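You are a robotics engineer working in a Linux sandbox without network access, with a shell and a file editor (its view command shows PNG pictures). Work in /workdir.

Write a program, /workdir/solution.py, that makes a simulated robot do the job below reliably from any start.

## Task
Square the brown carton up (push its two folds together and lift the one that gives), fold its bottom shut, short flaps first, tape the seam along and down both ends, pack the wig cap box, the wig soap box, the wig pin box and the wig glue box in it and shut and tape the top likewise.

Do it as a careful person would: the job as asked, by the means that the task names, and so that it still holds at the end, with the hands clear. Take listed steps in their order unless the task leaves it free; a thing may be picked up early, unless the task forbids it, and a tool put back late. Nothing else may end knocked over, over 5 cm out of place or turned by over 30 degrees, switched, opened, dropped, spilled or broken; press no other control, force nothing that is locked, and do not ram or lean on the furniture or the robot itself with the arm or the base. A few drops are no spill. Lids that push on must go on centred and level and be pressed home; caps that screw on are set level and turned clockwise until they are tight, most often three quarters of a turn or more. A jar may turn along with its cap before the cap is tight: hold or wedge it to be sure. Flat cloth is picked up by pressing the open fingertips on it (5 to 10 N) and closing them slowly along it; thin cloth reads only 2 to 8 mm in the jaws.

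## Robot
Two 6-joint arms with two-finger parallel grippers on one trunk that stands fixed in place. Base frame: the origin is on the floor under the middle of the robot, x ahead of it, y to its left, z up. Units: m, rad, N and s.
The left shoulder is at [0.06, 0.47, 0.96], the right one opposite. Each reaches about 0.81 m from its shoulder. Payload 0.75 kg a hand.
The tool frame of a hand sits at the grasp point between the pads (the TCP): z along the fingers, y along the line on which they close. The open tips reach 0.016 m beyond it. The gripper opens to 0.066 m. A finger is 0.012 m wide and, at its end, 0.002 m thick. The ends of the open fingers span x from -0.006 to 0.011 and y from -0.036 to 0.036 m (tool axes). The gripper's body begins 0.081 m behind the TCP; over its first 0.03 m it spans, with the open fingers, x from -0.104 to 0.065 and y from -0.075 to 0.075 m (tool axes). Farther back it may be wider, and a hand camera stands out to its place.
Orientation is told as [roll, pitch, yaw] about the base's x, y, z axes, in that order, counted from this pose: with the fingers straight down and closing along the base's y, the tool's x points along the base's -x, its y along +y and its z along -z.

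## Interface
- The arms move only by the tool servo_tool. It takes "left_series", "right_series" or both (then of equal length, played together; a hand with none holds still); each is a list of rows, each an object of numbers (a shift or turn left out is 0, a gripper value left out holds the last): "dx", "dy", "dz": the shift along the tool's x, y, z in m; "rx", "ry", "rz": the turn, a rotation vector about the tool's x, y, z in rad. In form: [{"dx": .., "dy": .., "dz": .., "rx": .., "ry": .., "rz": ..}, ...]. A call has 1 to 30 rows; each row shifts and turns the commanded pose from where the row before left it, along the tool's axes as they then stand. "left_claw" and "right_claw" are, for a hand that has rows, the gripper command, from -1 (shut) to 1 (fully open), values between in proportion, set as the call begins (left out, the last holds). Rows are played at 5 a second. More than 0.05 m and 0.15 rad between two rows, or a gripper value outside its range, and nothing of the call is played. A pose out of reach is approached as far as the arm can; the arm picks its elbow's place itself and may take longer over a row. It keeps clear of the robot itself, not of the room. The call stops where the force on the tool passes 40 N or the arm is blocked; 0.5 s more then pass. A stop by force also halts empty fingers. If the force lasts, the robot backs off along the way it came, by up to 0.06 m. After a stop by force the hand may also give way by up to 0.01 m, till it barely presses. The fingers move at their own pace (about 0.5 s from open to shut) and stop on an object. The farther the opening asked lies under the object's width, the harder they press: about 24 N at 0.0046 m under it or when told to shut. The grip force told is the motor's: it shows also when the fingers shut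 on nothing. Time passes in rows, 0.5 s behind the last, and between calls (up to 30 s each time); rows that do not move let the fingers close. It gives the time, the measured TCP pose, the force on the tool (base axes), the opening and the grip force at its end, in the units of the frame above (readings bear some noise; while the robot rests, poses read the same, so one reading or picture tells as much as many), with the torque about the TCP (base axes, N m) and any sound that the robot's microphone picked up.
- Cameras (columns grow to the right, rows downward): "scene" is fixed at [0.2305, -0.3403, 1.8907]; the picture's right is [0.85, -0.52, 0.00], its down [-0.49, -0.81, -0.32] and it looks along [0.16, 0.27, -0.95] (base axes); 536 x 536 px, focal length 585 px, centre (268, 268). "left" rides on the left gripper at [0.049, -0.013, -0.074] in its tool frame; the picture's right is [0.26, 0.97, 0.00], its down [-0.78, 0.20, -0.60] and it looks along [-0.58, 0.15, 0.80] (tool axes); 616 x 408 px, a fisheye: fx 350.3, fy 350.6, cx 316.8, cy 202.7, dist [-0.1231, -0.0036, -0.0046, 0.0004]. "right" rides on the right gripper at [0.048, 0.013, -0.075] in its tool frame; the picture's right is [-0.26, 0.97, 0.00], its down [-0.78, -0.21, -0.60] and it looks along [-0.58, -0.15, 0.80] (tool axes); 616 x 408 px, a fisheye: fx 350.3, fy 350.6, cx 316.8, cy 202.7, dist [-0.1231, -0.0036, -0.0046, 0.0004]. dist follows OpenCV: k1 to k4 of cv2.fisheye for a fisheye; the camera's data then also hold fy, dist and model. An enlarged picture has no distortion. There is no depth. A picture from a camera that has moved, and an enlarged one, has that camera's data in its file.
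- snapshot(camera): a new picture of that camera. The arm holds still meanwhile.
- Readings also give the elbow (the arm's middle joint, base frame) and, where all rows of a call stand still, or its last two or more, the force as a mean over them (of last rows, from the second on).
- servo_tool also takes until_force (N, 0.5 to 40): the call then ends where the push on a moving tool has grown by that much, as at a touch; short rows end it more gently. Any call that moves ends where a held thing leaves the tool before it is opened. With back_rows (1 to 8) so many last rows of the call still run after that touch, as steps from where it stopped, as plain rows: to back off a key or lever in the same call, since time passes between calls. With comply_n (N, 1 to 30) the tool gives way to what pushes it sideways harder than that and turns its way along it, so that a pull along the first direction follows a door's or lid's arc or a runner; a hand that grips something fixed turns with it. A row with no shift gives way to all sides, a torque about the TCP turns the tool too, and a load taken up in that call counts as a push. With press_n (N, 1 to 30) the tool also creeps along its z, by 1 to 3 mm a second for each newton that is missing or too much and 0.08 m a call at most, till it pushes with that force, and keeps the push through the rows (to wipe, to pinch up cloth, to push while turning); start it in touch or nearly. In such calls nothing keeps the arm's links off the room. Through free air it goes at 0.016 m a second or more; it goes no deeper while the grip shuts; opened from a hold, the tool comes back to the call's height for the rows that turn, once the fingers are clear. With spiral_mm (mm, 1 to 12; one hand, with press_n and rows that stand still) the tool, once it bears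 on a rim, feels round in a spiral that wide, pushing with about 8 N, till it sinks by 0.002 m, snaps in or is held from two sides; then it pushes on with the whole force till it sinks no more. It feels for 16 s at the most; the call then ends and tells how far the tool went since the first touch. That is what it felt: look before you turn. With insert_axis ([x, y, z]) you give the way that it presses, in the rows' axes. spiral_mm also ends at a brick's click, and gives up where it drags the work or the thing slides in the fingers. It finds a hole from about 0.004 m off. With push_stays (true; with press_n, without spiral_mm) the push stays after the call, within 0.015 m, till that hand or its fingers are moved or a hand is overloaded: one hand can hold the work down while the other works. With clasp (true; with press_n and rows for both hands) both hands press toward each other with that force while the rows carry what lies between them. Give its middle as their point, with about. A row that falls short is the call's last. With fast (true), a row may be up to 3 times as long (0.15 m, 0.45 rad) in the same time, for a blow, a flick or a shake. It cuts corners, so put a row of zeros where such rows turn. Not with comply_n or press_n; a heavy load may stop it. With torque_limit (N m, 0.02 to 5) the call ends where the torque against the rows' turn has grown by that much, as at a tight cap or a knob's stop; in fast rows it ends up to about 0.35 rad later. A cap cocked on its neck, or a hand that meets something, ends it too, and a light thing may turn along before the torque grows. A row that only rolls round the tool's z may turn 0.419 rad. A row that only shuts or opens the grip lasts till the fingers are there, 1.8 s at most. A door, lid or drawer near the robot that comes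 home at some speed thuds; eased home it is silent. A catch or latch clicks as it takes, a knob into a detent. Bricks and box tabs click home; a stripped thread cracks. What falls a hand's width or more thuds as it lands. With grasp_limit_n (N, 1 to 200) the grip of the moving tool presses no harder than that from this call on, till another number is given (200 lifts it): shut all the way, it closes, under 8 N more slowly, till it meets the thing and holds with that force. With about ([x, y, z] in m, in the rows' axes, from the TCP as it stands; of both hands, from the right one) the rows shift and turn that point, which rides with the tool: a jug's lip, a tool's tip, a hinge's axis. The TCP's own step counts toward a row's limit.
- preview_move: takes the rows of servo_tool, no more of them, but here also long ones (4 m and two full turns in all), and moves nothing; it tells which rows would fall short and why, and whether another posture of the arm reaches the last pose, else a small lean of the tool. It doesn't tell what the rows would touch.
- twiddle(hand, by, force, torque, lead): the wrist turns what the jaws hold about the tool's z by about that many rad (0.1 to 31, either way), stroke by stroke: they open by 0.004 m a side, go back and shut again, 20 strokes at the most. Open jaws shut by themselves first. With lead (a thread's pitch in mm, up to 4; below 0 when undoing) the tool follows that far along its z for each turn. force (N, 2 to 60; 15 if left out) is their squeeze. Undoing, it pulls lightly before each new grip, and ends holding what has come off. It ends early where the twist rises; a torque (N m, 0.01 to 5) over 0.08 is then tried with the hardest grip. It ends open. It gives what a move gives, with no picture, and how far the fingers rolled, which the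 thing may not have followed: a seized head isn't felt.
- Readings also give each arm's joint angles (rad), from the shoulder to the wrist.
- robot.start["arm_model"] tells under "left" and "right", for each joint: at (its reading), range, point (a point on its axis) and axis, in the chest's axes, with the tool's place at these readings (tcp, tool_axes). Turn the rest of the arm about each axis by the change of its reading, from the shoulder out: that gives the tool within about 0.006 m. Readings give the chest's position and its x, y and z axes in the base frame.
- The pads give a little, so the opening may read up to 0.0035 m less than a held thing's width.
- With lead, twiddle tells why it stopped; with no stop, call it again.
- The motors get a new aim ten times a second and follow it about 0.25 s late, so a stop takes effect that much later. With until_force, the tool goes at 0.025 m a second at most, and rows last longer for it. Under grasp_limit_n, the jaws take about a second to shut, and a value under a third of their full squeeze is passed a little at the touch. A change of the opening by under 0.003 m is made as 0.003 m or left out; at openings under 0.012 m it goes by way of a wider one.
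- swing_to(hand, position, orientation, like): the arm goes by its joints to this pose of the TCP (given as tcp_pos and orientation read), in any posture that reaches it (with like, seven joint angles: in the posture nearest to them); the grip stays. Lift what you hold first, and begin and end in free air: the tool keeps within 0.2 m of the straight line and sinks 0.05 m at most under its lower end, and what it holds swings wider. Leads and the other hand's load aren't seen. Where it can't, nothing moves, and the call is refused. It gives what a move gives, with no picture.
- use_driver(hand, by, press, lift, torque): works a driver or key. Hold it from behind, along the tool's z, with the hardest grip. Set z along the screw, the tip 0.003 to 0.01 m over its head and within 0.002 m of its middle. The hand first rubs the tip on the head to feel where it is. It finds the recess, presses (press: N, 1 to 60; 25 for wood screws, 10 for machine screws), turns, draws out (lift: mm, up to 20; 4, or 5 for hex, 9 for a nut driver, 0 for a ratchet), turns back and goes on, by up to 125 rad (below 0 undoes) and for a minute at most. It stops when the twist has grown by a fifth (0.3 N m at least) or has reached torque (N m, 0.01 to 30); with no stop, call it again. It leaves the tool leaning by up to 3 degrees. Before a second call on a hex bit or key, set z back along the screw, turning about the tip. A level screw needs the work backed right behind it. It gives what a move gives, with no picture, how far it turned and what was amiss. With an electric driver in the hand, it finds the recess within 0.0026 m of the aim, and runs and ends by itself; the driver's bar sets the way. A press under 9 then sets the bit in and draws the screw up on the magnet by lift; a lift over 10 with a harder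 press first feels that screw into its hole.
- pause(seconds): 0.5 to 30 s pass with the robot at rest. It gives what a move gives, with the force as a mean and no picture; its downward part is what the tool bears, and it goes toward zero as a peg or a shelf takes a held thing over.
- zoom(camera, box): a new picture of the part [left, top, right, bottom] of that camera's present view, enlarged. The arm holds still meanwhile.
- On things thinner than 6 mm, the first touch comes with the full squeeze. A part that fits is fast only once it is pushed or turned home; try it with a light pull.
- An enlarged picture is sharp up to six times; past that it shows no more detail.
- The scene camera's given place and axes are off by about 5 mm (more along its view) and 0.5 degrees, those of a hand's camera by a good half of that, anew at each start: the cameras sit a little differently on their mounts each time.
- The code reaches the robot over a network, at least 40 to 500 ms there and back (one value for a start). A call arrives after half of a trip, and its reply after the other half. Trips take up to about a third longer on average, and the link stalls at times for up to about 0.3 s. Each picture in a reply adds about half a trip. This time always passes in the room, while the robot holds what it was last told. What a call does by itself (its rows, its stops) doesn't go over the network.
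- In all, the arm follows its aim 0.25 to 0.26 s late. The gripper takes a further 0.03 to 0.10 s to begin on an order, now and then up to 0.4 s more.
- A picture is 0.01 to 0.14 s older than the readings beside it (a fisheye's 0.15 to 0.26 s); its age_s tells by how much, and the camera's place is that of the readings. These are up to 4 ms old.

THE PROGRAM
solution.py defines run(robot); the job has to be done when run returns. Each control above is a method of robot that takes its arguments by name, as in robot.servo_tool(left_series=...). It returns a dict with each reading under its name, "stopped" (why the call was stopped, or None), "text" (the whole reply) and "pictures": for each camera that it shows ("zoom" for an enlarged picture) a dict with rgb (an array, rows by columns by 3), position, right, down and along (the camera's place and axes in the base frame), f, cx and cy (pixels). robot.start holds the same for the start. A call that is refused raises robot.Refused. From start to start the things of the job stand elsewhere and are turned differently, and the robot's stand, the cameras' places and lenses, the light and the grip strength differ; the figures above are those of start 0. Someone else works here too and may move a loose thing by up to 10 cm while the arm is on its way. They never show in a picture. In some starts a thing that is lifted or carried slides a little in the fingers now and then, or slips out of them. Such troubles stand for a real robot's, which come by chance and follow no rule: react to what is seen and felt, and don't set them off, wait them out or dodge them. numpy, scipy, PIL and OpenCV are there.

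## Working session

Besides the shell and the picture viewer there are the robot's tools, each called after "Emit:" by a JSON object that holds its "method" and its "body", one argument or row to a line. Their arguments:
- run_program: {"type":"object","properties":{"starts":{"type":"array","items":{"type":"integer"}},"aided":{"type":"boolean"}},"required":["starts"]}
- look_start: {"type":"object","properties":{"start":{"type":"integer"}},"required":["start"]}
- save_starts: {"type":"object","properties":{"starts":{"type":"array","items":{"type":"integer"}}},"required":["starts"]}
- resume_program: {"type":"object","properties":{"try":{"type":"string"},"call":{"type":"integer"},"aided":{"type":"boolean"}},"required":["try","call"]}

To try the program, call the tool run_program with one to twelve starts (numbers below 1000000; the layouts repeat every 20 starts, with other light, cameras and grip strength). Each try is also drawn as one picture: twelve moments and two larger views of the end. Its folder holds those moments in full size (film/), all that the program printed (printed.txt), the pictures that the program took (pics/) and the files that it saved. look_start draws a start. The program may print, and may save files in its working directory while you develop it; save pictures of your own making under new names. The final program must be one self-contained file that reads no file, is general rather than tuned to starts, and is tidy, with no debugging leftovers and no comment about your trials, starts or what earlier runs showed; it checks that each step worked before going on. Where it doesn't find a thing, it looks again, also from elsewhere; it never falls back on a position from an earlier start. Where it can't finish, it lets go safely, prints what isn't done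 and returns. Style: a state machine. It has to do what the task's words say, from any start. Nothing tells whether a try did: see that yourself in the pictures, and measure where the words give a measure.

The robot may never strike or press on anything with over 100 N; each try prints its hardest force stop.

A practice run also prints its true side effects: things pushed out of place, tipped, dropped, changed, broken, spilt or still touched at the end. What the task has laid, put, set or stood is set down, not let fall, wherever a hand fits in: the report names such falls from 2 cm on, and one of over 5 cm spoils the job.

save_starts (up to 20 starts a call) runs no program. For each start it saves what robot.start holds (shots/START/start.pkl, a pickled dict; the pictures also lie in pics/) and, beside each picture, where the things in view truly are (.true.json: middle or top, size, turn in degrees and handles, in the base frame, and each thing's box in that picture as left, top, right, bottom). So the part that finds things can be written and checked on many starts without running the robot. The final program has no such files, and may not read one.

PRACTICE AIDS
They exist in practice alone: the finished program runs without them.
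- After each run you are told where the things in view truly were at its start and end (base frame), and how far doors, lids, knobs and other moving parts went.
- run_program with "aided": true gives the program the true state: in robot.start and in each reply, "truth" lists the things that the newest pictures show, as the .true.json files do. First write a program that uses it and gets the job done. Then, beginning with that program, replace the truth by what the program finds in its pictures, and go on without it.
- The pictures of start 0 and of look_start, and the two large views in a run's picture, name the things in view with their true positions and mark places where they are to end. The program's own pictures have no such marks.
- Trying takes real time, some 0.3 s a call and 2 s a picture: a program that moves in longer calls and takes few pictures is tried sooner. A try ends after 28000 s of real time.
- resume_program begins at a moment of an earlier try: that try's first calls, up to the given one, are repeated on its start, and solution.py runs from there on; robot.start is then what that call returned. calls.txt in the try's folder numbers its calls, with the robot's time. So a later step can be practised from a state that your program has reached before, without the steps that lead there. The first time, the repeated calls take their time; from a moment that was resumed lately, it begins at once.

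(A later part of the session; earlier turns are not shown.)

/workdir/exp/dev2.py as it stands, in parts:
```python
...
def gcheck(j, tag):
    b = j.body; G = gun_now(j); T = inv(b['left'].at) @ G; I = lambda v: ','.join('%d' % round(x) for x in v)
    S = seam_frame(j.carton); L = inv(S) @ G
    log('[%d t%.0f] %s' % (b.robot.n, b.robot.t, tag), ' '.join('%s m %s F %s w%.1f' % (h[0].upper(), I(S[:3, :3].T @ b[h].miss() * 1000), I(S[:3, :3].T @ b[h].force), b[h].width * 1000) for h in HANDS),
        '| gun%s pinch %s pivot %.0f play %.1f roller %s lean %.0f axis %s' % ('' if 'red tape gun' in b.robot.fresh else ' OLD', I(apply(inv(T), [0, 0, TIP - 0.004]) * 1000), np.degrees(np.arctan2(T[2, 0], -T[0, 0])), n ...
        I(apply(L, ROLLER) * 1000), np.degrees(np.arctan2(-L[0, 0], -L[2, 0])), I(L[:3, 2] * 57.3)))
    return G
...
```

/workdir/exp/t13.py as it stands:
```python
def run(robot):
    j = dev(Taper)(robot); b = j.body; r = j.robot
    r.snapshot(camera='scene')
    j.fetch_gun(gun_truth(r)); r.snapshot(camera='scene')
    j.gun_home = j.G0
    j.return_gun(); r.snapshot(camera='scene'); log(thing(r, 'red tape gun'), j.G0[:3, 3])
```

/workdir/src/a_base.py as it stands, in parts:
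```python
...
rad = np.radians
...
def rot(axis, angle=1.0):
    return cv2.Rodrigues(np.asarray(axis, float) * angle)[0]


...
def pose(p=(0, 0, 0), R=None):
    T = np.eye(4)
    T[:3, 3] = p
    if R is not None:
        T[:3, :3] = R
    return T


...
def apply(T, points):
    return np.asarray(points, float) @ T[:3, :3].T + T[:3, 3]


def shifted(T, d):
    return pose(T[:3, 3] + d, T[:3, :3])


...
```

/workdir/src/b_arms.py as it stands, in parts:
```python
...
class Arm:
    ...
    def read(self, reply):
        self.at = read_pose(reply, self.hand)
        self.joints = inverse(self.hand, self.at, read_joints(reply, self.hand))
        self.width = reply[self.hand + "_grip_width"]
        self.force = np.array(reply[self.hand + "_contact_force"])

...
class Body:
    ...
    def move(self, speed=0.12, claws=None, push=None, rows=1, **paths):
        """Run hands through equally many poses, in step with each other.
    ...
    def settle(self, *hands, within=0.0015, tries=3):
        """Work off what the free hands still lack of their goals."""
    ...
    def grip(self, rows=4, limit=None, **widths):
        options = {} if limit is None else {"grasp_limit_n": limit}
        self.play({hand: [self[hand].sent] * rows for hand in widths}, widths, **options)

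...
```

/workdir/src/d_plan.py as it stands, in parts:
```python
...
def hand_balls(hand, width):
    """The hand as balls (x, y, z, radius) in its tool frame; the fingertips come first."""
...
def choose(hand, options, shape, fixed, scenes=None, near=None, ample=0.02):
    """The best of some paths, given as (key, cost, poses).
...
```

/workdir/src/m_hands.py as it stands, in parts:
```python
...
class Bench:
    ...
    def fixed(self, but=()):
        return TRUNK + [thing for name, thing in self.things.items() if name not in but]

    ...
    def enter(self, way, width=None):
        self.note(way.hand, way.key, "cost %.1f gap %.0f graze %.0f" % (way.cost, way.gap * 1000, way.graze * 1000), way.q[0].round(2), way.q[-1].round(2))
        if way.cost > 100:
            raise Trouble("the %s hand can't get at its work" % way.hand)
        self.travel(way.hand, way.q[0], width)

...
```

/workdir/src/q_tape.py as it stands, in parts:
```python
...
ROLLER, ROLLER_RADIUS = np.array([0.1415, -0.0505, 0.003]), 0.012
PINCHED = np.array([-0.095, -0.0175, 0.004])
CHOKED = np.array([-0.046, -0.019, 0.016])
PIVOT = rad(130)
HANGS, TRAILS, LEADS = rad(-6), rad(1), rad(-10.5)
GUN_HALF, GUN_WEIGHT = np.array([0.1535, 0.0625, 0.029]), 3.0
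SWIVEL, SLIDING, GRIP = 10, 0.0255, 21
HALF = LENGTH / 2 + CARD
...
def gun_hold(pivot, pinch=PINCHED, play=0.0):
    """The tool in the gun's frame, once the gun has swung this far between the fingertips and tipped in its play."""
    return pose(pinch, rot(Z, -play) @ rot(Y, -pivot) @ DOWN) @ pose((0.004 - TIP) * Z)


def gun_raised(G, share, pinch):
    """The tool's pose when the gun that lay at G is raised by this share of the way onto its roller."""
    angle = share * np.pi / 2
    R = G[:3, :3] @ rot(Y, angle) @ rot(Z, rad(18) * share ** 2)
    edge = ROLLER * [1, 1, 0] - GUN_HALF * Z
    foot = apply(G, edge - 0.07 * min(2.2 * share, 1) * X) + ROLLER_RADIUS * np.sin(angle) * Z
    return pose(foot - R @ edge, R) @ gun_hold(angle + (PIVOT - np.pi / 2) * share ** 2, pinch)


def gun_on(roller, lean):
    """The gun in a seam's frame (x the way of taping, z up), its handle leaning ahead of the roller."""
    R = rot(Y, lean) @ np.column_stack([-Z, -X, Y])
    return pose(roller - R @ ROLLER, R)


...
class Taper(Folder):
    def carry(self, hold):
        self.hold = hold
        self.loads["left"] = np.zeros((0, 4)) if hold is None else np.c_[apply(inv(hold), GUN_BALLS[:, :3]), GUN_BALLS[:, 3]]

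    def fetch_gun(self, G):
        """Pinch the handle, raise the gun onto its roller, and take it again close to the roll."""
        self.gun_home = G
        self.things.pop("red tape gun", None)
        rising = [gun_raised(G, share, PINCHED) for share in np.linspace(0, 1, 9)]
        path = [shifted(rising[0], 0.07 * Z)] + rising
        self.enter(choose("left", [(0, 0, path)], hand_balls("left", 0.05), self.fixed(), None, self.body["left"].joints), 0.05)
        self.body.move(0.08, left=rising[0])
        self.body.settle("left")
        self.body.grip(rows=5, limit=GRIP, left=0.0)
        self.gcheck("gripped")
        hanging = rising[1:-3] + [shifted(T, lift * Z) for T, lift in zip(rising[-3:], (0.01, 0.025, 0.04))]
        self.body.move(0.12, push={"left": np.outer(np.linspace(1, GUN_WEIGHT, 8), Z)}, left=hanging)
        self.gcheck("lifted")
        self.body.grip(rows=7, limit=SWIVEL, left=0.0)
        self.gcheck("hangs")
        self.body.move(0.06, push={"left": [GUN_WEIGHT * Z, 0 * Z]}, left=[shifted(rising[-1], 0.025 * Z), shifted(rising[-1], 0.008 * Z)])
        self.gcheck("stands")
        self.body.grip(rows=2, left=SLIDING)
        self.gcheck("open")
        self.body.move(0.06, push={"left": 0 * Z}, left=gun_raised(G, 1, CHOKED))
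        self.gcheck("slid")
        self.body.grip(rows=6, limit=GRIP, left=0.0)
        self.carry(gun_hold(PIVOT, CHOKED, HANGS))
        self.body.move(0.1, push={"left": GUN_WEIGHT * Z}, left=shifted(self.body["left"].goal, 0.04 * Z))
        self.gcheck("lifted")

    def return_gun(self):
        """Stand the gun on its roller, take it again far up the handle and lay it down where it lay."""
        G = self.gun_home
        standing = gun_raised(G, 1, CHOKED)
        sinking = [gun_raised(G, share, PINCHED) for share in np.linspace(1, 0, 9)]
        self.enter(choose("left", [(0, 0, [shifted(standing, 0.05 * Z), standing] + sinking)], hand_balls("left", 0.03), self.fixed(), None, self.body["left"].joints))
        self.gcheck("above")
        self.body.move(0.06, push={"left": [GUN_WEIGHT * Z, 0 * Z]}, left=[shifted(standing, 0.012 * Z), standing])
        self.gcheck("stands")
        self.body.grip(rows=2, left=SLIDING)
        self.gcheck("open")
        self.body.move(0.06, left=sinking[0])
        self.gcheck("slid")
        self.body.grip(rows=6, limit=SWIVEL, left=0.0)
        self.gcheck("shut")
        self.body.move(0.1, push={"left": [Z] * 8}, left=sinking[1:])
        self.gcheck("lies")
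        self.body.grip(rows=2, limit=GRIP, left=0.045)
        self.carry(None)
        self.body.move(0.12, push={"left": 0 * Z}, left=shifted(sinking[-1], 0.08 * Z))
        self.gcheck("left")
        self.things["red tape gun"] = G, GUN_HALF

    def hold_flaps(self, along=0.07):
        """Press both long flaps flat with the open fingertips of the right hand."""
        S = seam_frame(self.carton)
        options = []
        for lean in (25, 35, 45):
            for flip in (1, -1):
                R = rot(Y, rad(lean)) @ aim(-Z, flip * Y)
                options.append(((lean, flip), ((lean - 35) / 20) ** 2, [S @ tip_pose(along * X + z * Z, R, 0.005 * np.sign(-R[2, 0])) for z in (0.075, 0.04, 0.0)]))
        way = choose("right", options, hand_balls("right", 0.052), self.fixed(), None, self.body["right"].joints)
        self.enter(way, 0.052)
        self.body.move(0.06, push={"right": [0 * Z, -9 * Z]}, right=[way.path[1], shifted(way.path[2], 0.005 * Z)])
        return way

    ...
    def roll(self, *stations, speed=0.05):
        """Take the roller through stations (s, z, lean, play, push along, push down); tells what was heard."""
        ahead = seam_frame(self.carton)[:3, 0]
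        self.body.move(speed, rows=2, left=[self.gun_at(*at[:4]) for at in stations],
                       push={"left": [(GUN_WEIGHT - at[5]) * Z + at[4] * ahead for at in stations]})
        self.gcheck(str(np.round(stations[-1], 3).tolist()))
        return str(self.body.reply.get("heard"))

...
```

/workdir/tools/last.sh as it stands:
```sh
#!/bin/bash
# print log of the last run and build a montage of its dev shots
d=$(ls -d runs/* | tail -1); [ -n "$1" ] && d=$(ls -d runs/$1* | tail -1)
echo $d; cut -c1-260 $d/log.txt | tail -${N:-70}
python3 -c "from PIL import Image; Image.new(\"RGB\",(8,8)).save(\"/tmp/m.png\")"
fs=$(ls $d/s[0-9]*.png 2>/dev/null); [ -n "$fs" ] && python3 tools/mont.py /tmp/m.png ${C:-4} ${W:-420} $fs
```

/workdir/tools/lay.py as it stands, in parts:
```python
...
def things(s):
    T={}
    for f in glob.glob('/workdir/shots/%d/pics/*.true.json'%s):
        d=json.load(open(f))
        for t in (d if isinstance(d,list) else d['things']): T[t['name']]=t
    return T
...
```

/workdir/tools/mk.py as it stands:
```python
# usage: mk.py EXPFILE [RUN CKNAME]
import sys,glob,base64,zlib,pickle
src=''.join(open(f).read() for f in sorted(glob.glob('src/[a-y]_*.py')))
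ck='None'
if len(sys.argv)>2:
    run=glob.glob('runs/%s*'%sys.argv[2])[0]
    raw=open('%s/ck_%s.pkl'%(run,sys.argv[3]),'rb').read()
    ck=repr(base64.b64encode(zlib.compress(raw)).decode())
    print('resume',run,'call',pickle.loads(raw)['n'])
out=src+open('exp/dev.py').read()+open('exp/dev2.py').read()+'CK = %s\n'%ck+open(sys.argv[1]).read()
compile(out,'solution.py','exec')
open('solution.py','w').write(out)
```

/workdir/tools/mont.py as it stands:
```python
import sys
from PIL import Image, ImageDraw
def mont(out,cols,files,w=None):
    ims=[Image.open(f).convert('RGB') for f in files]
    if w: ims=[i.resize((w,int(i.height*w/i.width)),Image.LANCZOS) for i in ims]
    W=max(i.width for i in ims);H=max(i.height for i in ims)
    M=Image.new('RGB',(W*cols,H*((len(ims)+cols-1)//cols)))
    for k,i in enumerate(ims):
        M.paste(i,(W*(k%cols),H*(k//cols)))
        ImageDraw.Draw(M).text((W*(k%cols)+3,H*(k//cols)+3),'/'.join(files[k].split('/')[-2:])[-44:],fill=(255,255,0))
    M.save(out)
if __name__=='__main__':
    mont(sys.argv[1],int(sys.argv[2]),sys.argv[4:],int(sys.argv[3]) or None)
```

```bash
cd /workdir && N=80 C=2 W=600 tools/last.sh | sed 's/R m [-0-9,]* F [-0-9,]* w[0-9.]* //'
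```

```text
runs/066_start9
    left 0 cost 0.1 gap 23 graze inf [-0.26 -0.13  2.46  0.    0.81 -0.26] [-0.57  0.04  1.92  0.81  0.85 -0.9 ]
    travel left 0.5 2
[152 t258] gripped L m 0,-1,0 F -3,3,-1 w22.9 | gun pinch -96,-17,4 pivot -0 play 0.4 roller -287,-85,-145 lean 90 axis 0,0,57
[153 t262] lifted L m 1,-1,1 F 3,-15,-7 w22.0 | gun pinch -105,-20,14 pivot 108 play -3.3 roller -312,-44,-121 lean 25 axis -38,37,21
[154 t264] hangs L m 1,3,3 F 2,-5,-3 w22.3 | gun pinch -109,-21,11 pivot 125 play -6.2 roller -257,-79,-138 lean 11 axis -45,35,6
[155 t265] stands L m 0,3,9 F -2,4,14 w22.3 | gun pinch -109,-21,11 pivot 127 play -5.8 roller -257,-84,-163 lean 11 axis -45,35,5
[156 t266] open L m 0,1,0 F -1,0,5 w25.5 | gun pinch -99,-23,8 pivot 126 play -9.0 roller -254,-74,-163 lean 10 axis -48,31,6
[157 t268] slid L m 0,-2,0 F 0,3,8 w25.5 | gun pinch -45,-24,-7 pivot 131 play -12.3 roller -255,-72,-165 lean 3 axis -48,32,0
[159 t272] lifted L m 0,-1,1 F 0,1,-15 w22.3 | gun pinch -45,-21,-5 pivot 131 play -6.7 roller -261,-82,-125 lean 7 axis -46,35,0
    left 0 cost 0.1 gap 23 graze inf [-0.52  0.07  1.87  0.77  0.79 -0.78] [-0.25  0.14  2.47 -0.    0.53 -0.18]
    travel left 1.4 2
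[162 t275] above L m 0,0,0 F 0,2,3 w22.3 | gun pinch -45,-21,-6 pivot 130 play -6.9 roller -260,-61,-110 lean 7 axis -44,36,1
[163 t276] stands L m 1,0,1 F 0,3,8 w22.3 | gun pinch -45,-22,-5 pivot 131 play -5.9 roller -259,-66,-164 lean 8 axis -43,38,0
[164 t278] open L m 1,-1,-1 F 0,-5,3 w25.2 | gun pinch -44,-23,-7 pivot 131 play -7.3 roller -259,-65,-165 lean 7 axis -44,37,0
[165 t279] slid L m 0,0,0 F -1,-1,-10 w25.2 | gun pinch -92,-23,-19 pivot 131 play -6.4 roller -259,-66,-164 lean 7 axis -45,36,0
[166 t282] shut L m 1,1,3 F -2,7,-3 w0.0 | gun pinch 133,48,-210 pivot -44 play -68.0 roller -270,11,-145 lean -96 axis 6,0,-57
[167 t287] lies L m -1,-1,0 F 6,-6,5 w0.0 | gun pinch 33,227,14 pivot -62 play -85.4 roller -270,11,-145 lean -96 axis 6,0,-57
[169 t290] left L m -1,-1,-1 F 0,-1,-10 w44.7 | gun OLD pinch 39,232,-64 pivot -60 play -85.6 roller -270,11,-145 lean -96 axis 6,0,-57
OLD[0.533, 0.434, 0.772] y-92.0 t174 [0.401 0.418 0.773]
```

```bash
cd /workdir
python3 - <<'EOF'
s=open('src/q_tape.py').read()
s=s.replace('''        self.body.grip(rows=2, left=SLIDING)
        self.gcheck("open")
        self.body.move(0.06, push={"left": 0 * Z}, left=gun_raised(G, 1, CHOKED))''','''        self.body.grip(rows=3, limit=2, left=0.0)
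        self.gcheck("open")
        self.body.move(0.06, push={"left": -2 * Z}, left=gun_raised(G, 1, CHOKED))''')
s=s.replace('''        self.body.grip(rows=2, left=SLIDING)
        self.gcheck("open")
        self.body.move(0.06, left=sinking[0])''','''        self.body.grip(rows=4, limit=1, left=0.0)
        self.gcheck("open")
        self.body.move(0.05, left=sinking[0])''')
open('src/q_tape.py','w').write(s)
s=open('exp/dev2.py').read()
s=s.replace("I(L[:3, 2] * 57.3)))","I(L[:3, 2] * 57.3)), 'grip %.1f' % b.reply['left_grip_force'])")
open('exp/dev2.py','w').write(s)
EOF
sed -i "s/j.fetch_gun(gun_truth(r)); r.snapshot(camera='scene')/j.fetch_gun(gun_truth(r)); r.snapshot(camera='scene'); shot(b, 'l', cam='left'); r.snapshot(camera='scene')/" exp/t13.py
python3 tools/mk.py exp/t13.py 064 back
```

```text
resume runs/064_start9 call 144
```

Emit:
{"method": "resume_program", "body": {
  "try": "064_start9",
  "call": 144,
  "aided": true
}}

```text
start 9: the program crashed; ended at 286 s after 24 calls; force stops 1, the hardest at 44 N; side effects: pc gun is still touched; picture: runs/067_start9/film.png
truly, at the start (base frame, m): brown carton middle [0.4, 0.165, 0.742], turned -90.0 degrees; wig cap box middle [0.278, -0.202, 0.761], turned -97.0 degrees; brown carton inside top [0.355, 0.165, 0.818], turned -90.0 degrees; wig soap box middle [0.364, -0.209, 0.76], turned -95.0 degrees; wig pin box middle [0.446, -0.216, 0.758], turned -94.0 degrees; wig glue box middle [0.517, -0.222, 0.759], turned -92.0 degrees; brown carton left bottom flap middle [0.315, 0.2, 0.748], turned to 0.0 degrees (shut 90.0, open 0.0); brown carton front bottom flap middle [0.311, 0.165, 0.742], turned to 0.0 degrees (shut 90.0, open 0.0); brown carton left wall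 middle [0.4, 0.2, 0.748], turned to 2.0 degrees (shut 90.0, open 0.0); brown carton back bottom flap middle [0.311, 0.015, 0.751], turned to 0.0 degrees (shut 90.0, open 0.0); order tray middle [0.398, -0.212, 0.745], turned -95.0 degrees; brown carton back wall middle [0.4, 0.015, 0.751], turned to 178.0 degrees (shut 90.0, open 0.0); brown carton left top flap middle [0.485, 0.2, 0.748], turned to 0.0 degrees (shut 90.0, open 0.0); brown carton front top flap middle [0.489, 0.165, 0.742], turned to 0.0 degrees (shut 90.0, open 0.0); brown carton back top flap middle [0.489, 0.015, 0.751], turned to 0.0 degrees (shut 90.0, open 0.0); red tape gun middle [0.401, 0.418, 0.773], turned -4.0 degrees
truly, at the end (base frame, m): brown carton middle [0.321, 0.18, 0.866], turned -138.0 degrees; wig cap box middle [0.278, -0.202, 0.761], turned -97.0 degrees; brown carton inside top [0.373, 0.123, 0.911], turned -138.0 degrees; wig soap box middle [0.364, -0.209, 0.76], turned -95.0 degrees; wig pin box middle [0.446, -0.216, 0.758], turned -94.0 degrees; wig glue box middle [0.517, -0.222, 0.759], turned -92.0 degrees; red tape gun middle [0.291, 0.416, 0.831], turned -157.0 degrees; brown carton back bottom flap middle [0.394, 0.09, 0.917], turned to 90.4 degrees (shut 90.0, open 0.0); brown carton right bottom flap middle [0.316, 0.07, 0.91], turned to 94.5 degrees (shut 90.0, open 0.0); packing tray middle [0.408, 0.409, 0.745], turned -96.0 degrees; brown carton back wall middle [0.419, 0.061, 0.866], turned to 92.5 degrees (shut 90.0, open 0.0); brown carton front bottom flap middle [0.347, 0.152, 0.917], turned to 90.3 degrees (shut 90.0, open 0.0); brown carton right wall middle [0.287, 0.046, 0.866], turned to 87.5 degrees (shut 90.0, open 0.0); brown carton left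 bottom flap middle [0.424, 0.171, 0.911], turned to 92.6 degrees (shut 90.0, open 0.0); brown carton back top flap middle [0.419, 0.062, 0.778], turned to 0.9 degrees (shut 90.0, open 0.0); brown carton left wall middle [0.454, 0.195, 0.866], turned to 87.5 degrees (shut 90.0, open 0.0)
truly, parts that move: brown carton left bottom flap turns from 90 (shut) to 0 (open) degrees: 0 at the start, 0 to 92.6 on the way, 92.6 at the end; brown carton front bottom flap turns from 90 (shut) to 0 (open) degrees: 0 at the start, 0 to 90.3 on the way, 90.3 at the end; brown carton left wall turns from 90 (shut) to 0 (open) degrees: 2 at the start, 2 to 87.5 on the way, 87.5 at the end; brown carton back bottom flap turns from 90 (shut) to 0 (open) degrees: 0 at the start, 0 to 90.4 on the way, 90.4 at the end; brown carton back wall turns from 90 (shut) to 0 (open) degrees: 178 at the start, 92.5 to 178 on the way, 92.5 at the end; brown carton left top flap turns from 90 (shut) to 0 (open) degrees: 0 at the start, 0 to 0 on the way, 0 at the end; brown carton front top flap turns from 90 (shut) to 0 (open) degrees: 0 at the start, 0 to 0 on the way, 0 at the end; brown carton back top flap turns from 90 (shut) to 0 (open) degrees: 0 at the start, 0 to 0.9 on the way, 0.9 at the end
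Traceback (most recent call last):
  File "solution.py", line 1111, in run
    j.return_gun(); r.snapshot(camera='scene'); log(thing(r, 'red tape gun'), j.G0[:3, 3])
    ~~~~~~~~~~~~^^
  File "solution.py", line 843, in return_gun
    self.body.move(0.1, push={"left": [Z] * 8}, left=sinking[1:])
    ~~~~~~~~~~~~~~^^^^^^^^^^^^^^^^^^^^^^^^^^^^^^^^^^^^^^^^^^^^^^^
  File "solution.py", line 280, in move
    self.play(commands, claws or {})
    ~~~~~~~~~^^^^^^^^^^^^^^^^^^^^^^^
  File "solution.py", line 249, in play
    raise Trouble("the move was stopped: %s" % self.reply["stopped"])
<run_path>.Trouble: the move was stopped: stopped in row 19 (left hand): the force on the tool passed its limit at 44 N (the readings are from after the stop); the commanded pose is now the measured one
```

```bash
cd /workdir && N=80 C=2 W=600 tools/last.sh | sed 's/R m [-0-9,]* F [-0-9,]* w[0-9.]* //'
```

```text
runs/067_start9
    left 0 cost 0.1 gap 23 graze inf [-0.26 -0.13  2.46  0.    0.81 -0.26] [-0.57  0.04  1.92  0.81  0.85 -0.9 ]
    travel left 0.5 2
[151 t257] gripped L m -1,1,-1 F 0,0,-3 w22.6 | gun pinch -95,-17,3 pivot 0 play 1.0 roller -289,-85,-145 lean 90 axis 0,0,57 grip 19.3
[152 t261] lifted L m 0,-1,0 F 3,-14,-7 w22.0 | gun pinch -103,-20,12 pivot 106 play -3.2 roller -318,-38,-116 lean 27 axis -37,37,23 grip 19.9
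[153 t263] hangs L m 0,2,2 F 3,-14,-7 w22.3 | gun pinch -107,-21,10 pivot 127 play -6.3 roller -255,-82,-136 lean 10 axis -45,35,5 grip 11.2
[154 t264] stands L m -1,2,7 F -1,3,12 w22.3 | gun pinch -107,-21,10 pivot 128 play -6.5 roller -253,-85,-163 lean 10 axis -45,36,4 grip 11.0
[155 t266] open L m 0,1,4 F -1,4,10 w22.6 | gun pinch -104,-20,10 pivot 127 play -6.2 roller -253,-86,-164 lean 11 axis -43,38,4 grip 3.6
[156 t268] slid L m -1,0,0 F 1,3,9 w23.8 | gun pinch -44,-22,3 pivot 130 play -10.5 roller -248,-78,-164 lean 5 axis -44,37,0 grip 3.6
[158 t271] lifted L m -1,-2,0 F -1,1,-14 w22.6 | gun pinch -44,-21,3 pivot 130 play -8.4 roller -252,-83,-124 lean 6 axis -43,38,0 grip 18.6
    left 0 cost 0.1 gap 23 graze inf [-0.52  0.07  1.87  0.77  0.79 -0.78] [-0.25  0.14  2.47 -0.    0.53 -0.18]
    travel left 1.4 2
[163 t275] above L m 0,0,0 F 0,3,4 w22.6 | gun pinch -44,-21,2 pivot 130 play -8.9 roller -249,-61,-109 lean 6 axis -42,39,1 grip 18.6
[164 t276] stands L m 1,0,0 F -2,3,6 w22.3 | gun pinch -44,-22,2 pivot 131 play -6.2 roller -254,-71,-164 lean 8 axis -42,39,0 grip 17.1
[165 t278] open L m 1,0,-1 F 0,-1,6 w22.3 | gun pinch -44,-22,2 pivot 131 play -6.4 roller -254,-70,-164 lean 8 axis -42,39,0 grip 3.6
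[166 t280] slid L m 2,-1,-6 F -1,2,-14 w24.4 | gun pinch -50,-21,2 pivot 132 play -11.9 roller -217,-61,-130 lean 2 axis -45,35,-2 grip 3.4
[167 t282] shut L m 3,-1,-5 F -3,4,-10 w23.8 | gun pinch -54,-22,3 pivot 131 play -11.5 roller -217,-63,-132 lean 3 axis -42,39,-2 grip 7.7
  .. call 168 servo_tool ['stopped in row 19 (left hand): the force on the tool passed its limit at 44 N (the readings are from after the stop); the commanded pose is now the measured one']
```

View /tmp/m.png

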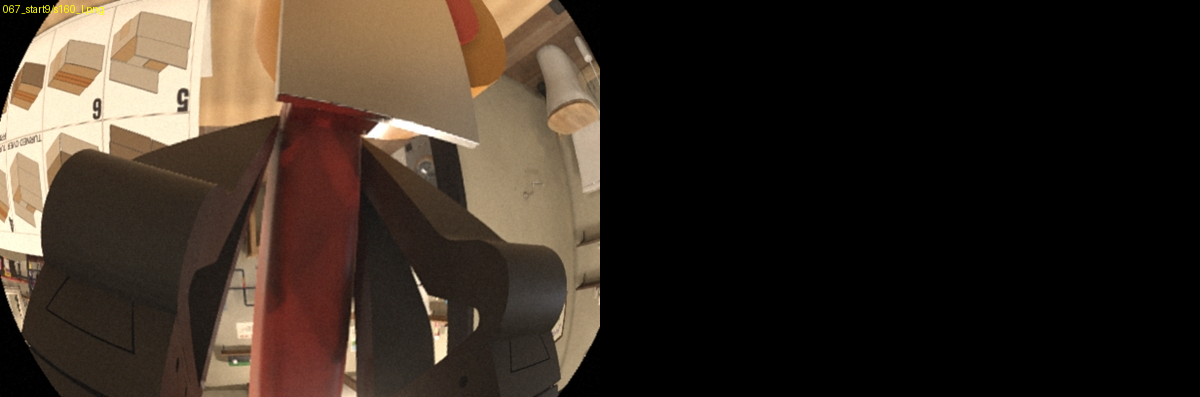

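```bash
cd /workdir
python3 - <<'EOF'
s=open('src/q_tape.py').read()
s=s.replace('''        self.body.grip(rows=7, limit=SWIVEL, left=0.0)
        self.gcheck("hangs")''','''        self.body.grip(rows=7, limit=LOOSE, left=0.0)
        self.gcheck("hangs")''')
s=s.replace('''        self.body.grip(rows=3, limit=2, left=0.0)
        self.gcheck("open")
        self.body.move(0.06, push={"left": -2 * Z}, left=gun_raised(G, 1, CHOKED))''','''        self.body.move(0.06, push={"left": -2 * Z}, left=gun_raised(G, 1, CHOKED + 0.012 * Z))''')
s=s.replace('''        self.body.grip(rows=4, limit=1, left=0.0)
        self.gcheck("open")
        self.body.move(0.05, left=sinking[0])''','''        self.body.grip(rows=2, left=SLIDING)
        self.gcheck("open")
        self.body.move(0.06, left=sinking[0])''')
s=s.replace("SWIVEL, SLIDING, GRIP = 10,","LOOSE, SWIVEL, SLIDING, GRIP = 2, 10,")
s=s.replace("sinking = [gun_raised(G, share, PINCHED) for","sinking = [gun_raised(G, share, PINCHED + 0.005 * share * Z) for")
open('src/q_tape.py','w').write(s)
EOF
python3 tools/mk.py exp/t13.py 064 back
```

```text
resume runs/064_start9 call 144
```

Emit:
{"method": "resume_program", "body": {
  "try": "064_start9",
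  "call": 144,
  "aided": true
}}

```text
start 9: the program crashed; ended at 279 s after 21 calls; force stops 0; side effects: pc gun is still touched; picture: runs/068_start9/film.png
truly, at the start (base frame, m): brown carton middle [0.4, 0.165, 0.742], turned -90.0 degrees; wig cap box middle [0.278, -0.202, 0.761], turned -97.0 degrees; brown carton inside top [0.355, 0.165, 0.818], turned -90.0 degrees; wig soap box middle [0.364, -0.209, 0.76], turned -95.0 degrees; wig pin box middle [0.446, -0.216, 0.758], turned -94.0 degrees; wig glue box middle [0.517, -0.222, 0.759], turned -92.0 degrees; brown carton left bottom flap middle [0.315, 0.2, 0.748], turned to 0.0 degrees (shut 90.0, open 0.0); brown carton front bottom flap middle [0.311, 0.165, 0.742], turned to 0.0 degrees (shut 90.0, open 0.0); brown carton left wall middle [0.4, 0.2, 0.748], turned to 2.0 degrees (shut 90.0, open 0.0); brown carton back bottom flap middle [0.311, 0.015, 0.751], turned to 0.0 degrees (shut 90.0, open 0.0); order tray middle [0.398, -0.212, 0.745], turned -95.0 degrees; brown carton back wall middle [0.4, 0.015, 0.751], turned to 178.0 degrees (shut 90.0, open 0.0); brown carton left top flap middle [0.485, 0.2, 0.748], turned to 0.0 degrees (shut 90.0, open 0.0); brown carton front top flap middle [0.489, 0.165, 0.742], turned to 0.0 degrees (shut 90.0, open 0.0); brown carton back top flap middle [0.489, 0.015, 0.751], turned to 0.0 degrees (shut 90.0, open 0.0); red tape gun middle [0.401, 0.418, 0.773], turned -4.0 degrees
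truly, at the end (base frame, m): brown carton middle [0.321, 0.18, 0.866], turned -138.0 degrees; wig cap box middle [0.278, -0.202, 0.761], turned -97.0 degrees; brown carton inside top [0.373, 0.123, 0.911], turned -138.0 degrees; wig soap box middle [0.364, -0.209, 0.76], turned -95.0 degrees; wig pin box middle [0.446, -0.216, 0.758], turned -94.0 degrees; wig glue box middle [0.517, -0.222, 0.759], turned -92.0 degrees; red tape gun middle [0.494, 0.352, 0.915], turned 64.0 degrees; brown carton back bottom flap middle [0.394, 0.09, 0.917], turned to 90.4 degrees (shut 90.0, open 0.0); brown carton right bottom flap middle [0.316, 0.07, 0.91], turned to 94.5 degrees (shut 90.0, open 0.0); brown carton back wall middle [0.419, 0.061, 0.866], turned to 92.5 degrees (shut 90.0, open 0.0); brown carton front bottom flap middle [0.347, 0.152, 0.917], turned to 90.3 degrees (shut 90.0, open 0.0); brown carton right wall middle [0.287, 0.046, 0.866], turned to 87.5 degrees (shut 90.0, open 0.0); brown carton left wall middle [0.454, 0.195, 0.866], turned to 87.5 degrees (shut 90.0, open 0.0); brown carton left bottom flap middle [0.424, 0.171, 0.911], turned to 92.6 degrees (shut 90.0, open 0.0); brown carton back top flap middle [0.419, 0.062, 0.778], turned to 0.9 degrees (shut 90.0, open 0.0); brown carton right top flap middle [0.287, 0.046, 0.782], turned to -0.0 degrees (shut 90.0, open 0.0)
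truly, parts that move: brown carton left bottom flap turns from 90 (shut) to 0 (open) degrees: 0 at the start, 0 to 92.6 on the way, 92.6 at the end; brown carton front bottom flap turns from 90 (shut) to 0 (open) degrees: 0 at the start, 0 to 90.3 on the way, 90.3 at the end; brown carton left wall turns from 90 (shut) to 0 (open) degrees: 2 at the start, 2 to 87.5 on the way, 87.5 at the end; brown carton back bottom flap turns from 90 (shut) to 0 (open) degrees: 0 at the start, 0 to 90.4 on the way, 90.4 at the end; brown carton back wall turns from 90 (shut) to 0 (open) degrees: 178 at the start, 92.5 to 178 on the way, 92.5 at the end; brown carton left top flap turns from 90 (shut) to 0 (open) degrees: 0 at the start, 0 to 0 on the way, 0 at the end; brown carton front top flap turns from 90 (shut) to 0 (open) degrees: 0 at the start, 0 to 1.4 on the way, 1.4 at the end; brown carton back top flap turns from 90 (shut) to 0 (open) degrees: 0 at the start, 0 to 0.9 on the way, 0.9 at the end
Traceback (most recent call last):
  File "solution.py", line 1109, in run
    j.return_gun(); r.snapshot(camera='scene'); log(thing(r, 'red tape gun'), j.G0[:3, 3])
    ~~~~~~~~~~~~^^
  File "solution.py", line 837, in return_gun
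    self.body.move(0.06, left=sinking[0])
    ~~~~~~~~~~~~~~^^^^^^^^^^^^^^^^^^^^^^^
  File "solution.py", line 280, in move
    self.play(commands, claws or {})
    ~~~~~~~~~^^^^^^^^^^^^^^^^^^^^^^^
  File "solution.py", line 249, in play
    raise Trouble("the move was stopped: %s" % self.reply["stopped"])
<run_path>.Trouble: the move was stopped: stopped in row 4 (left hand): the held thing left the tool; the commanded pose is now the measured one
```

```bash
cd /workdir && N=80 C=2 W=600 tools/last.sh | sed 's/R m [-0-9,]* F [-0-9,]* w[0-9.]* //'
```

```text
runs/068_start9
    left 0 cost 0.1 gap 23 graze inf [-0.26 -0.13  2.46  0.    0.81 -0.26] [-0.57  0.04  1.92  0.81  0.85 -0.9 ]
    travel left 0.5 2
[151 t257] gripped L m 0,2,0 F 0,0,-3 w22.6 | gun pinch -94,-18,4 pivot 0 play 1.3 roller -290,-86,-145 lean 90 axis 0,0,57 grip 19.2
[152 t261] lifted L m 0,-1,1 F 3,-14,-8 w22.0 | gun pinch -103,-20,13 pivot 106 play -3.1 roller -317,-39,-116 lean 27 axis -37,37,23 grip 18.7
[153 t263] hangs L m -1,2,3 F 2,-12,-6 w25.2 | gun pinch -129,-22,10 pivot 131 play -13.7 roller -223,-74,-158 lean 2 axis -47,33,0 grip 3.6
[154 t265] stands L m -1,2,6 F -1,3,10 w27.8 | gun pinch -111,-21,9 pivot 132 play -15.3 roller -217,-65,-169 lean 1 axis -47,32,0 grip 4.0
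[155 t267] slid L m 0,2,4 F -1,4,11 w31.9 | gun pinch -57,-23,15 pivot 136 play -21.2 roller -216,-52,-167 lean -7 axis -52,23,-6 grip 4.7
[157 t270] lifted L m 0,-2,0 F -1,0,-14 w23.5 | gun pinch -53,-22,16 pivot 129 play -11.0 roller -251,-74,-134 lean 5 axis -47,33,2 grip 19.8
    left 0 cost 0.1 gap 23 graze inf [-0.52  0.07  1.87  0.77  0.79 -0.78] [-0.25  0.14  2.47 -0.    0.53 -0.18]
    travel left 1.4 2
[162 t273] above L m 0,0,0 F -1,2,3 w22.9 | gun pinch -53,-21,16 pivot 129 play -9.7 roller -240,-66,-118 lean 6 axis -43,38,2 grip 18.1
[163 t275] stands L m -1,2,5 F -1,4,11 w22.9 | gun pinch -53,-24,15 pivot 131 play -9.0 roller -242,-69,-168 lean 6 axis -46,35,1 grip 18.1
[164 t277] open L m 2,2,-1 F 0,3,4 w28.7 | gun pinch -50,-24,11 pivot 131 play -16.8 roller -227,-42,-168 lean -0 axis -51,25,0 grip 16.8
  .. call 165 servo_tool ['stopped in row 4 (left hand): the held thing left the tool; the commanded pose is now the measured one']
```

```bash
cd /workdir
python3 - <<'EOF'
s=open('src/q_tape.py').read()
a=s.index("def gun_raised"); b=s.index("def gun_on(")
s=s[:a]+'''def gun_raised(G, share, pinch, lean=0.0, play=0.0, pivot=PIVOT):
    """The tool's pose when the gun that lay at G is raised by this share of the way onto its roller."""
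    angle = share * np.pi / 2
    R = G[:3, :3] @ rot(Y, angle) @ rot(Z, lean * share ** 2)
    edge = ROLLER * [1, 1, 0] - GUN_HALF * Z
    foot = apply(G, edge + np.array([-0.07, 0.04, 0]) * min(2.2 * share, 1)) + ROLLER_RADIUS * np.sin(angle) * Z
    return pose(foot - R @ edge, R) @ gun_hold(angle + (pivot - np.pi / 2) * share ** 2, pinch, play * share ** 2)


'''+s[b:]
a=s.index("    def fetch_gun"); b=s.index("    def hold_flaps")
s=s[:a]+'''    def fetch_gun(self, G):
        """Pinch the handle, lift the gun till it hangs, stand it on its roller and take it again close to the roll."""
        self.gun_home = G
        self.things.pop("red tape gun", None)
        rising = [shifted(gun_raised(G, share, PINCHED), 0.05 * share ** 4 * Z) for share in np.linspace(0, 1, 9)]
        self.enter(choose("left", [(0, 0, [shifted(rising[0], 0.07 * Z)] + rising)], hand_balls("left", 0.05), self.fixed(), None, self.body["left"].joints), 0.05)
        self.body.move(0.08, left=rising[0])
        self.body.settle("left")
        self.body.grip(rows=4, limit=GRIP, left=0.0)
        self.gcheck("gripped")
        self.body.move(0.12, push={"left": np.outer(np.linspace(1, GUN_WEIGHT, 8), Z)}, left=rising[1:])
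        self.gcheck("lifted")
        self.body.grip(rows=5, limit=LOOSE, left=0.0)
        self.gcheck("hangs")
        self.body.grip(rows=1, limit=GRIP, left=0.0)
        standing = gun_raised(G, 1, HUNG, BALANCED, HANGS, PIVOT - rad(3))
        self.body.move(0.08, push={"left": [GUN_WEIGHT * Z, 0 * Z]}, left=[shifted(standing, 0.02 * Z), standing])
        self.gcheck("stands")
        self.regrip(gun_raised(G, 1, CHOKED, BALANCED, HANGS), GRIP)
        self.carry(gun_hold(PIVOT, CHOKED, HANGS))
        self.body.move(0.1, push={"left": GUN_WEIGHT * Z}, left=shifted(self.body["left"].goal, 0.04 * Z))
        self.gcheck("lifted")

    def regrip(self, T, force):
        """Slide the open fingers along the handle of the standing gun, and shut them again."""
        self.body.grip(rows=2, left=SLIDING)
        self.gcheck("open")
        self.body.move(0.06, left=T)
        self.gcheck("slid")
        self.body.grip(rows=4, limit=force, left=0.0)

    def return_gun(self):
        """Stand the gun on its roller, take it again far up the handle and lay it down where it lay."""
        G = self.gun_home
        standing = gun_raised(G, 1, CHOKED, BALANCED, HANGS)
        sinking = [gun_raised(G, share, PINCHED + 0.006 * share * Z, BALANCED, HANGS) for share in np.linspace(1, 0, 9)]
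        self.enter(choose("left", [(0, 0, [shifted(standing, 0.05 * Z), standing] + sinking)], hand_balls("left", 0.03), self.fixed(), None, self.body["left"].joints))
        self.gcheck("above")
        self.body.move(0.06, push={"left": [GUN_WEIGHT * Z, 0 * Z]}, left=[shifted(standing, 0.012 * Z), standing])
        self.gcheck("stands")
        self.regrip(sinking[0], SWIVEL)
        self.gcheck("shut")
        self.body.move(0.1, push={"left": [Z] * 8}, left=sinking[1:])
        self.gcheck("lies")
        self.body.grip(rows=2, limit=GRIP, left=0.045)
        self.carry(None)
        self.body.move(0.12, push={"left": 0 * Z}, left=shifted(sinking[-1], 0.08 * Z))
        self.gcheck("left")
        self.things["red tape gun"] = G, GUN_HALF

'''+s[b:]
s=s.replace("LOOSE, SWIVEL, SLIDING, GRIP = 2, 10, 0.0255, 21","LOOSE, SWIVEL, SLIDING, GRIP = 6, 10, 0.027, 21\nBALANCED = rad(20)")
s=s.replace("CHOKED = np.array(","HUNG = np.array([-0.11, -0.02, 0.01])\nCHOKED = np.array(")
open('src/q_tape.py','w').write(s)
EOF
python3 tools/mk.py exp/t13.py 064 back
```

```text
resume runs/064_start9 call 144
```

Emit:
{"method": "resume_program", "body": {
  "try": "064_start9",
  "call": 144,
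  "aided": true
}}

```text
start 9: the program crashed; ended at 287 s after 26 calls; force stops 1, the hardest at 61 N; side effects: pc gun is still touched; picture: runs/069_start9/film.png
truly, at the start (base frame, m): brown carton middle [0.4, 0.165, 0.742], turned -90.0 degrees; wig cap box middle [0.278, -0.202, 0.761], turned -97.0 degrees; brown carton inside top [0.355, 0.165, 0.818], turned -90.0 degrees; wig soap box middle [0.364, -0.209, 0.76], turned -95.0 degrees; wig pin box middle [0.446, -0.216, 0.758], turned -94.0 degrees; wig glue box middle [0.517, -0.222, 0.759], turned -92.0 degrees; brown carton left bottom flap middle [0.315, 0.2, 0.748], turned to 0.0 degrees (shut 90.0, open 0.0); brown carton front bottom flap middle [0.311, 0.165, 0.742], turned to 0.0 degrees (shut 90.0, open 0.0); brown carton left wall middle [0.4, 0.2, 0.748], turned to 2.0 degrees (shut 90.0, open 0.0); brown carton back bottom flap middle [0.311, 0.015, 0.751], turned to 0.0 degrees (shut 90.0, open 0.0); order tray middle [0.398, -0.212, 0.745], turned -95.0 degrees; brown carton back wall middle [0.4, 0.015, 0.751], turned to 178.0 degrees (shut 90.0, open 0.0); brown carton left top flap middle [0.485, 0.2, 0.748], turned to 0.0 degrees (shut 90.0, open 0.0); brown carton front top flap middle [0.489, 0.165, 0.742], turned to 0.0 degrees (shut 90.0, open 0.0); brown carton back top flap middle [0.489, 0.015, 0.751], turned to 0.0 degrees (shut 90.0, open 0.0); red tape gun middle [0.401, 0.418, 0.773], turned -4.0 degrees
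truly, at the end (base frame, m): brown carton middle [0.321, 0.18, 0.866], turned -138.0 degrees; wig cap box middle [0.278, -0.202, 0.761], turned -97.0 degrees; brown carton inside top [0.373, 0.123, 0.911], turned -138.0 degrees; wig soap box middle [0.364, -0.209, 0.76], turned -95.0 degrees; wig pin box middle [0.446, -0.216, 0.758], turned -94.0 degrees; wig glue box middle [0.517, -0.222, 0.759], turned -92.0 degrees; red tape gun middle [0.335, 0.427, 0.889], turned -66.0 degrees; brown carton back bottom flap middle [0.394, 0.09, 0.917], turned to 90.4 degrees (shut 90.0, open 0.0); brown carton right bottom flap middle [0.316, 0.07, 0.91], turned to 94.5 degrees (shut 90.0, open 0.0); brown carton back wall middle [0.419, 0.061, 0.866], turned to 92.5 degrees (shut 90.0, open 0.0); brown carton front bottom flap middle [0.347, 0.152, 0.917], turned to 90.3 degrees (shut 90.0, open 0.0); brown carton right wall middle [0.287, 0.046, 0.866], turned to 87.5 degrees (shut 90.0, open 0.0); brown carton left bottom flap middle [0.424, 0.171, 0.911], turned to 92.6 degrees (shut 90.0, open 0.0); brown carton back top flap middle [0.419, 0.062, 0.778], turned to 0.9 degrees (shut 90.0, open 0.0); brown carton left wall middle [0.454, 0.195, 0.866], turned to 87.5 degrees (shut 90.0, open 0.0); brown carton right top flap middle [0.287, 0.046, 0.782], turned to -0.0 degrees (shut 90.0, open 0.0)
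truly, parts that move: brown carton left bottom flap turns from 90 (shut) to 0 (open) degrees: 0 at the start, 0 to 92.6 on the way, 92.6 at the end; brown carton front bottom flap turns from 90 (shut) to 0 (open) degrees: 0 at the start, 0 to 90.3 on the way, 90.3 at the end; brown carton left wall turns from 90 (shut) to 0 (open) degrees: 2 at the start, 2 to 87.5 on the way, 87.5 at the end; brown carton back bottom flap turns from 90 (shut) to 0 (open) degrees: 0 at the start, 0 to 90.4 on the way, 90.4 at the end; brown carton back wall turns from 90 (shut) to 0 (open) degrees: 178 at the start, 92.5 to 178 on the way, 92.5 at the end; brown carton left top flap turns from 90 (shut) to 0 (open) degrees: 0 at the start, 0 to 0 on the way, 0 at the end; brown carton front top flap turns from 90 (shut) to 0 (open) degrees: 0 at the start, 0 to 1.4 on the way, 1.4 at the end; brown carton back top flap turns from 90 (shut) to 0 (open) degrees: 0 at the start, 0 to 0.9 on the way, 0.9 at the end
Traceback (most recent call last):
  File "solution.py", line 1113, in run
    j.return_gun(); r.snapshot(camera='scene'); log(thing(r, 'red tape gun'), j.G0[:3, 3])
    ~~~~~~~~~~~~^^
  File "solution.py", line 845, in return_gun
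    self.body.move(0.1, push={"left": [Z] * 8}, left=sinking[1:])
    ~~~~~~~~~~~~~~^^^^^^^^^^^^^^^^^^^^^^^^^^^^^^^^^^^^^^^^^^^^^^^
  File "solution.py", line 280, in move
    self.play(commands, claws or {})
    ~~~~~~~~~^^^^^^^^^^^^^^^^^^^^^^^
  File "solution.py", line 249, in play
    raise Trouble("the move was stopped: %s" % self.reply["stopped"])
<run_path>.Trouble: the move was stopped: stopped in row 13 (left hand): the force on the tool passed its limit at 61 N (the readings are from after the stop); the commanded pose is now the measured one
```

```bash
cd /workdir && N=80 C=2 W=600 tools/last.sh | sed 's/R m [-0-9,]* F [-0-9,]* w[0-9.]* //'
```

```text
runs/069_start9
    left 0 cost 0.1 gap 23 graze inf [-0.26 -0.13  2.46  0.    0.81 -0.26] [-0.08 -0.19  1.97  0.08  0.67 -0.12]
    travel left 0.5 2
[152 t258] gripped L m -1,3,1 F -1,3,-4 w22.9 | gun pinch -92,-18,5 pivot 1 play 0.5 roller -288,-85,-145 lean 90 axis 0,0,57 grip 19.7
[153 t262] lifted L m 1,-1,1 F 10,-10,-8 w21.7 | gun pinch -98,-20,10 pivot 107 play -2.8 roller -345,-76,-98 lean 15 axis -44,30,21 grip 19.2
[154 t264] hangs L m -2,0,3 F 6,-6,-6 w22.0 | gun pinch -100,-20,10 pivot 128 play -4.5 roller -283,-123,-113 lean -1 axis -47,33,2 grip 7.5
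[156 t267] stands L m 2,0,-4 F -2,2,4 w21.7 | gun pinch -106,-19,13 pivot 130 play -4.1 roller -274,-154,-164 lean 12 axis -46,35,-2 grip 19.6
[157 t268] open L m 2,0,-4 F 0,-2,2 w26.7 | gun pinch -107,-22,20 pivot 128 play -5.7 roller -274,-152,-165 lean 13 axis -46,35,0 grip 0.1
[158 t270] slid L m 0,1,2 F -1,3,7 w26.7 | gun pinch -65,-19,25 pivot 132 play 6.1 roller -306,-191,-164 lean 22 axis -39,41,-5 grip 0.1
[160 t273] lifted L m 0,-2,1 F -1,-1,-14 w21.7 | gun pinch -65,-21,25 pivot 132 play -6.0 roller -281,-154,-142 lean 12 axis -46,35,0 grip 18.8
    left 0 cost 0.1 gap 23 graze inf [-0.49  0.06  1.91  0.89  0.82 -0.77] [-0.25  0.14  2.47 -0.    0.53 -0.18]
    travel left 1.3 2
[165 t276] above L m 0,0,0 F -1,2,4 w21.7 | gun pinch -65,-22,25 pivot 131 play -6.7 roller -281,-129,-128 lean 13 axis -44,37,1 grip 18.6
[166 t278] stands L m 0,5,14 F -1,4,14 w21.7 | gun pinch -64,-21,25 pivot 134 play -3.6 roller -291,-138,-164 lean 16 axis -43,38,0 grip 18.5
[167 t280] open L m 3,2,-1 F 0,2,5 w26.7 | gun pinch -52,-19,18 pivot 133 play 0.8 roller -296,-141,-165 lean 19 axis -43,38,0 grip 0.1
[168 t281] slid L m 0,-1,0 F -2,0,-9 w26.7 | gun pinch -101,-22,12 pivot 132 play -2.7 roller -295,-141,-164 lean 16 axis -43,38,0 grip 0.0
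[169 t283] shut L m 0,-1,2 F -1,-1,-1 w22.0 | gun pinch -102,-20,12 pivot 132 play -2.7 roller -294,-139,-164 lean 16 axis -43,38,0 grip 9.8
  .. call 170 servo_tool ['stopped in row 13 (left hand): the force on the tool passed its limit at 61 N (the readings are from after the stop); the commanded pose is now the measured one']
```

```bash
cd /workdir
python3 - <<'EOF'
s=open('src/q_tape.py').read()
s=s.replace('''        self.body.move(0.1, push={"left": [Z] * 8}, left=sinking[1:])
''','''        self.body.move(0.1, push={"left": [-3 * Z] * 3}, left=[shifted(T, -0.004 * Z) for T in sinking[1:4]])
        self.gcheck("tilted")
        self.body.move(0.12, push={"left": [Z] * 5}, left=sinking[4:])
''')
s=s.replace("LOOSE, SWIVEL, SLIDING, GRIP = 6, 10,","LOOSE, SWIVEL, SLIDING, GRIP = 6, 8,")
s=s.replace("HANGS, PIVOT - rad(3))","HANGS)")
s=s.replace("HUNG = np.array([-0.11, -0.02, 0.01])","HUNG = np.array([-0.104, -0.02, 0.012])")
s=s.replace("self.regrip(gun_raised(G, 1, CHOKED, BALANCED, HANGS), GRIP)","self.regrip(gun_raised(G, 1, CHOKED + 0.005 * X, BALANCED, HANGS), GRIP)")
s=s.replace("BALANCED = rad(20)","BALANCED = rad(18)")
open('src/q_tape.py','w').write(s)
EOF
python3 tools/mk.py exp/t13.py 064 back
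```

```text
resume runs/064_start9 call 144
```

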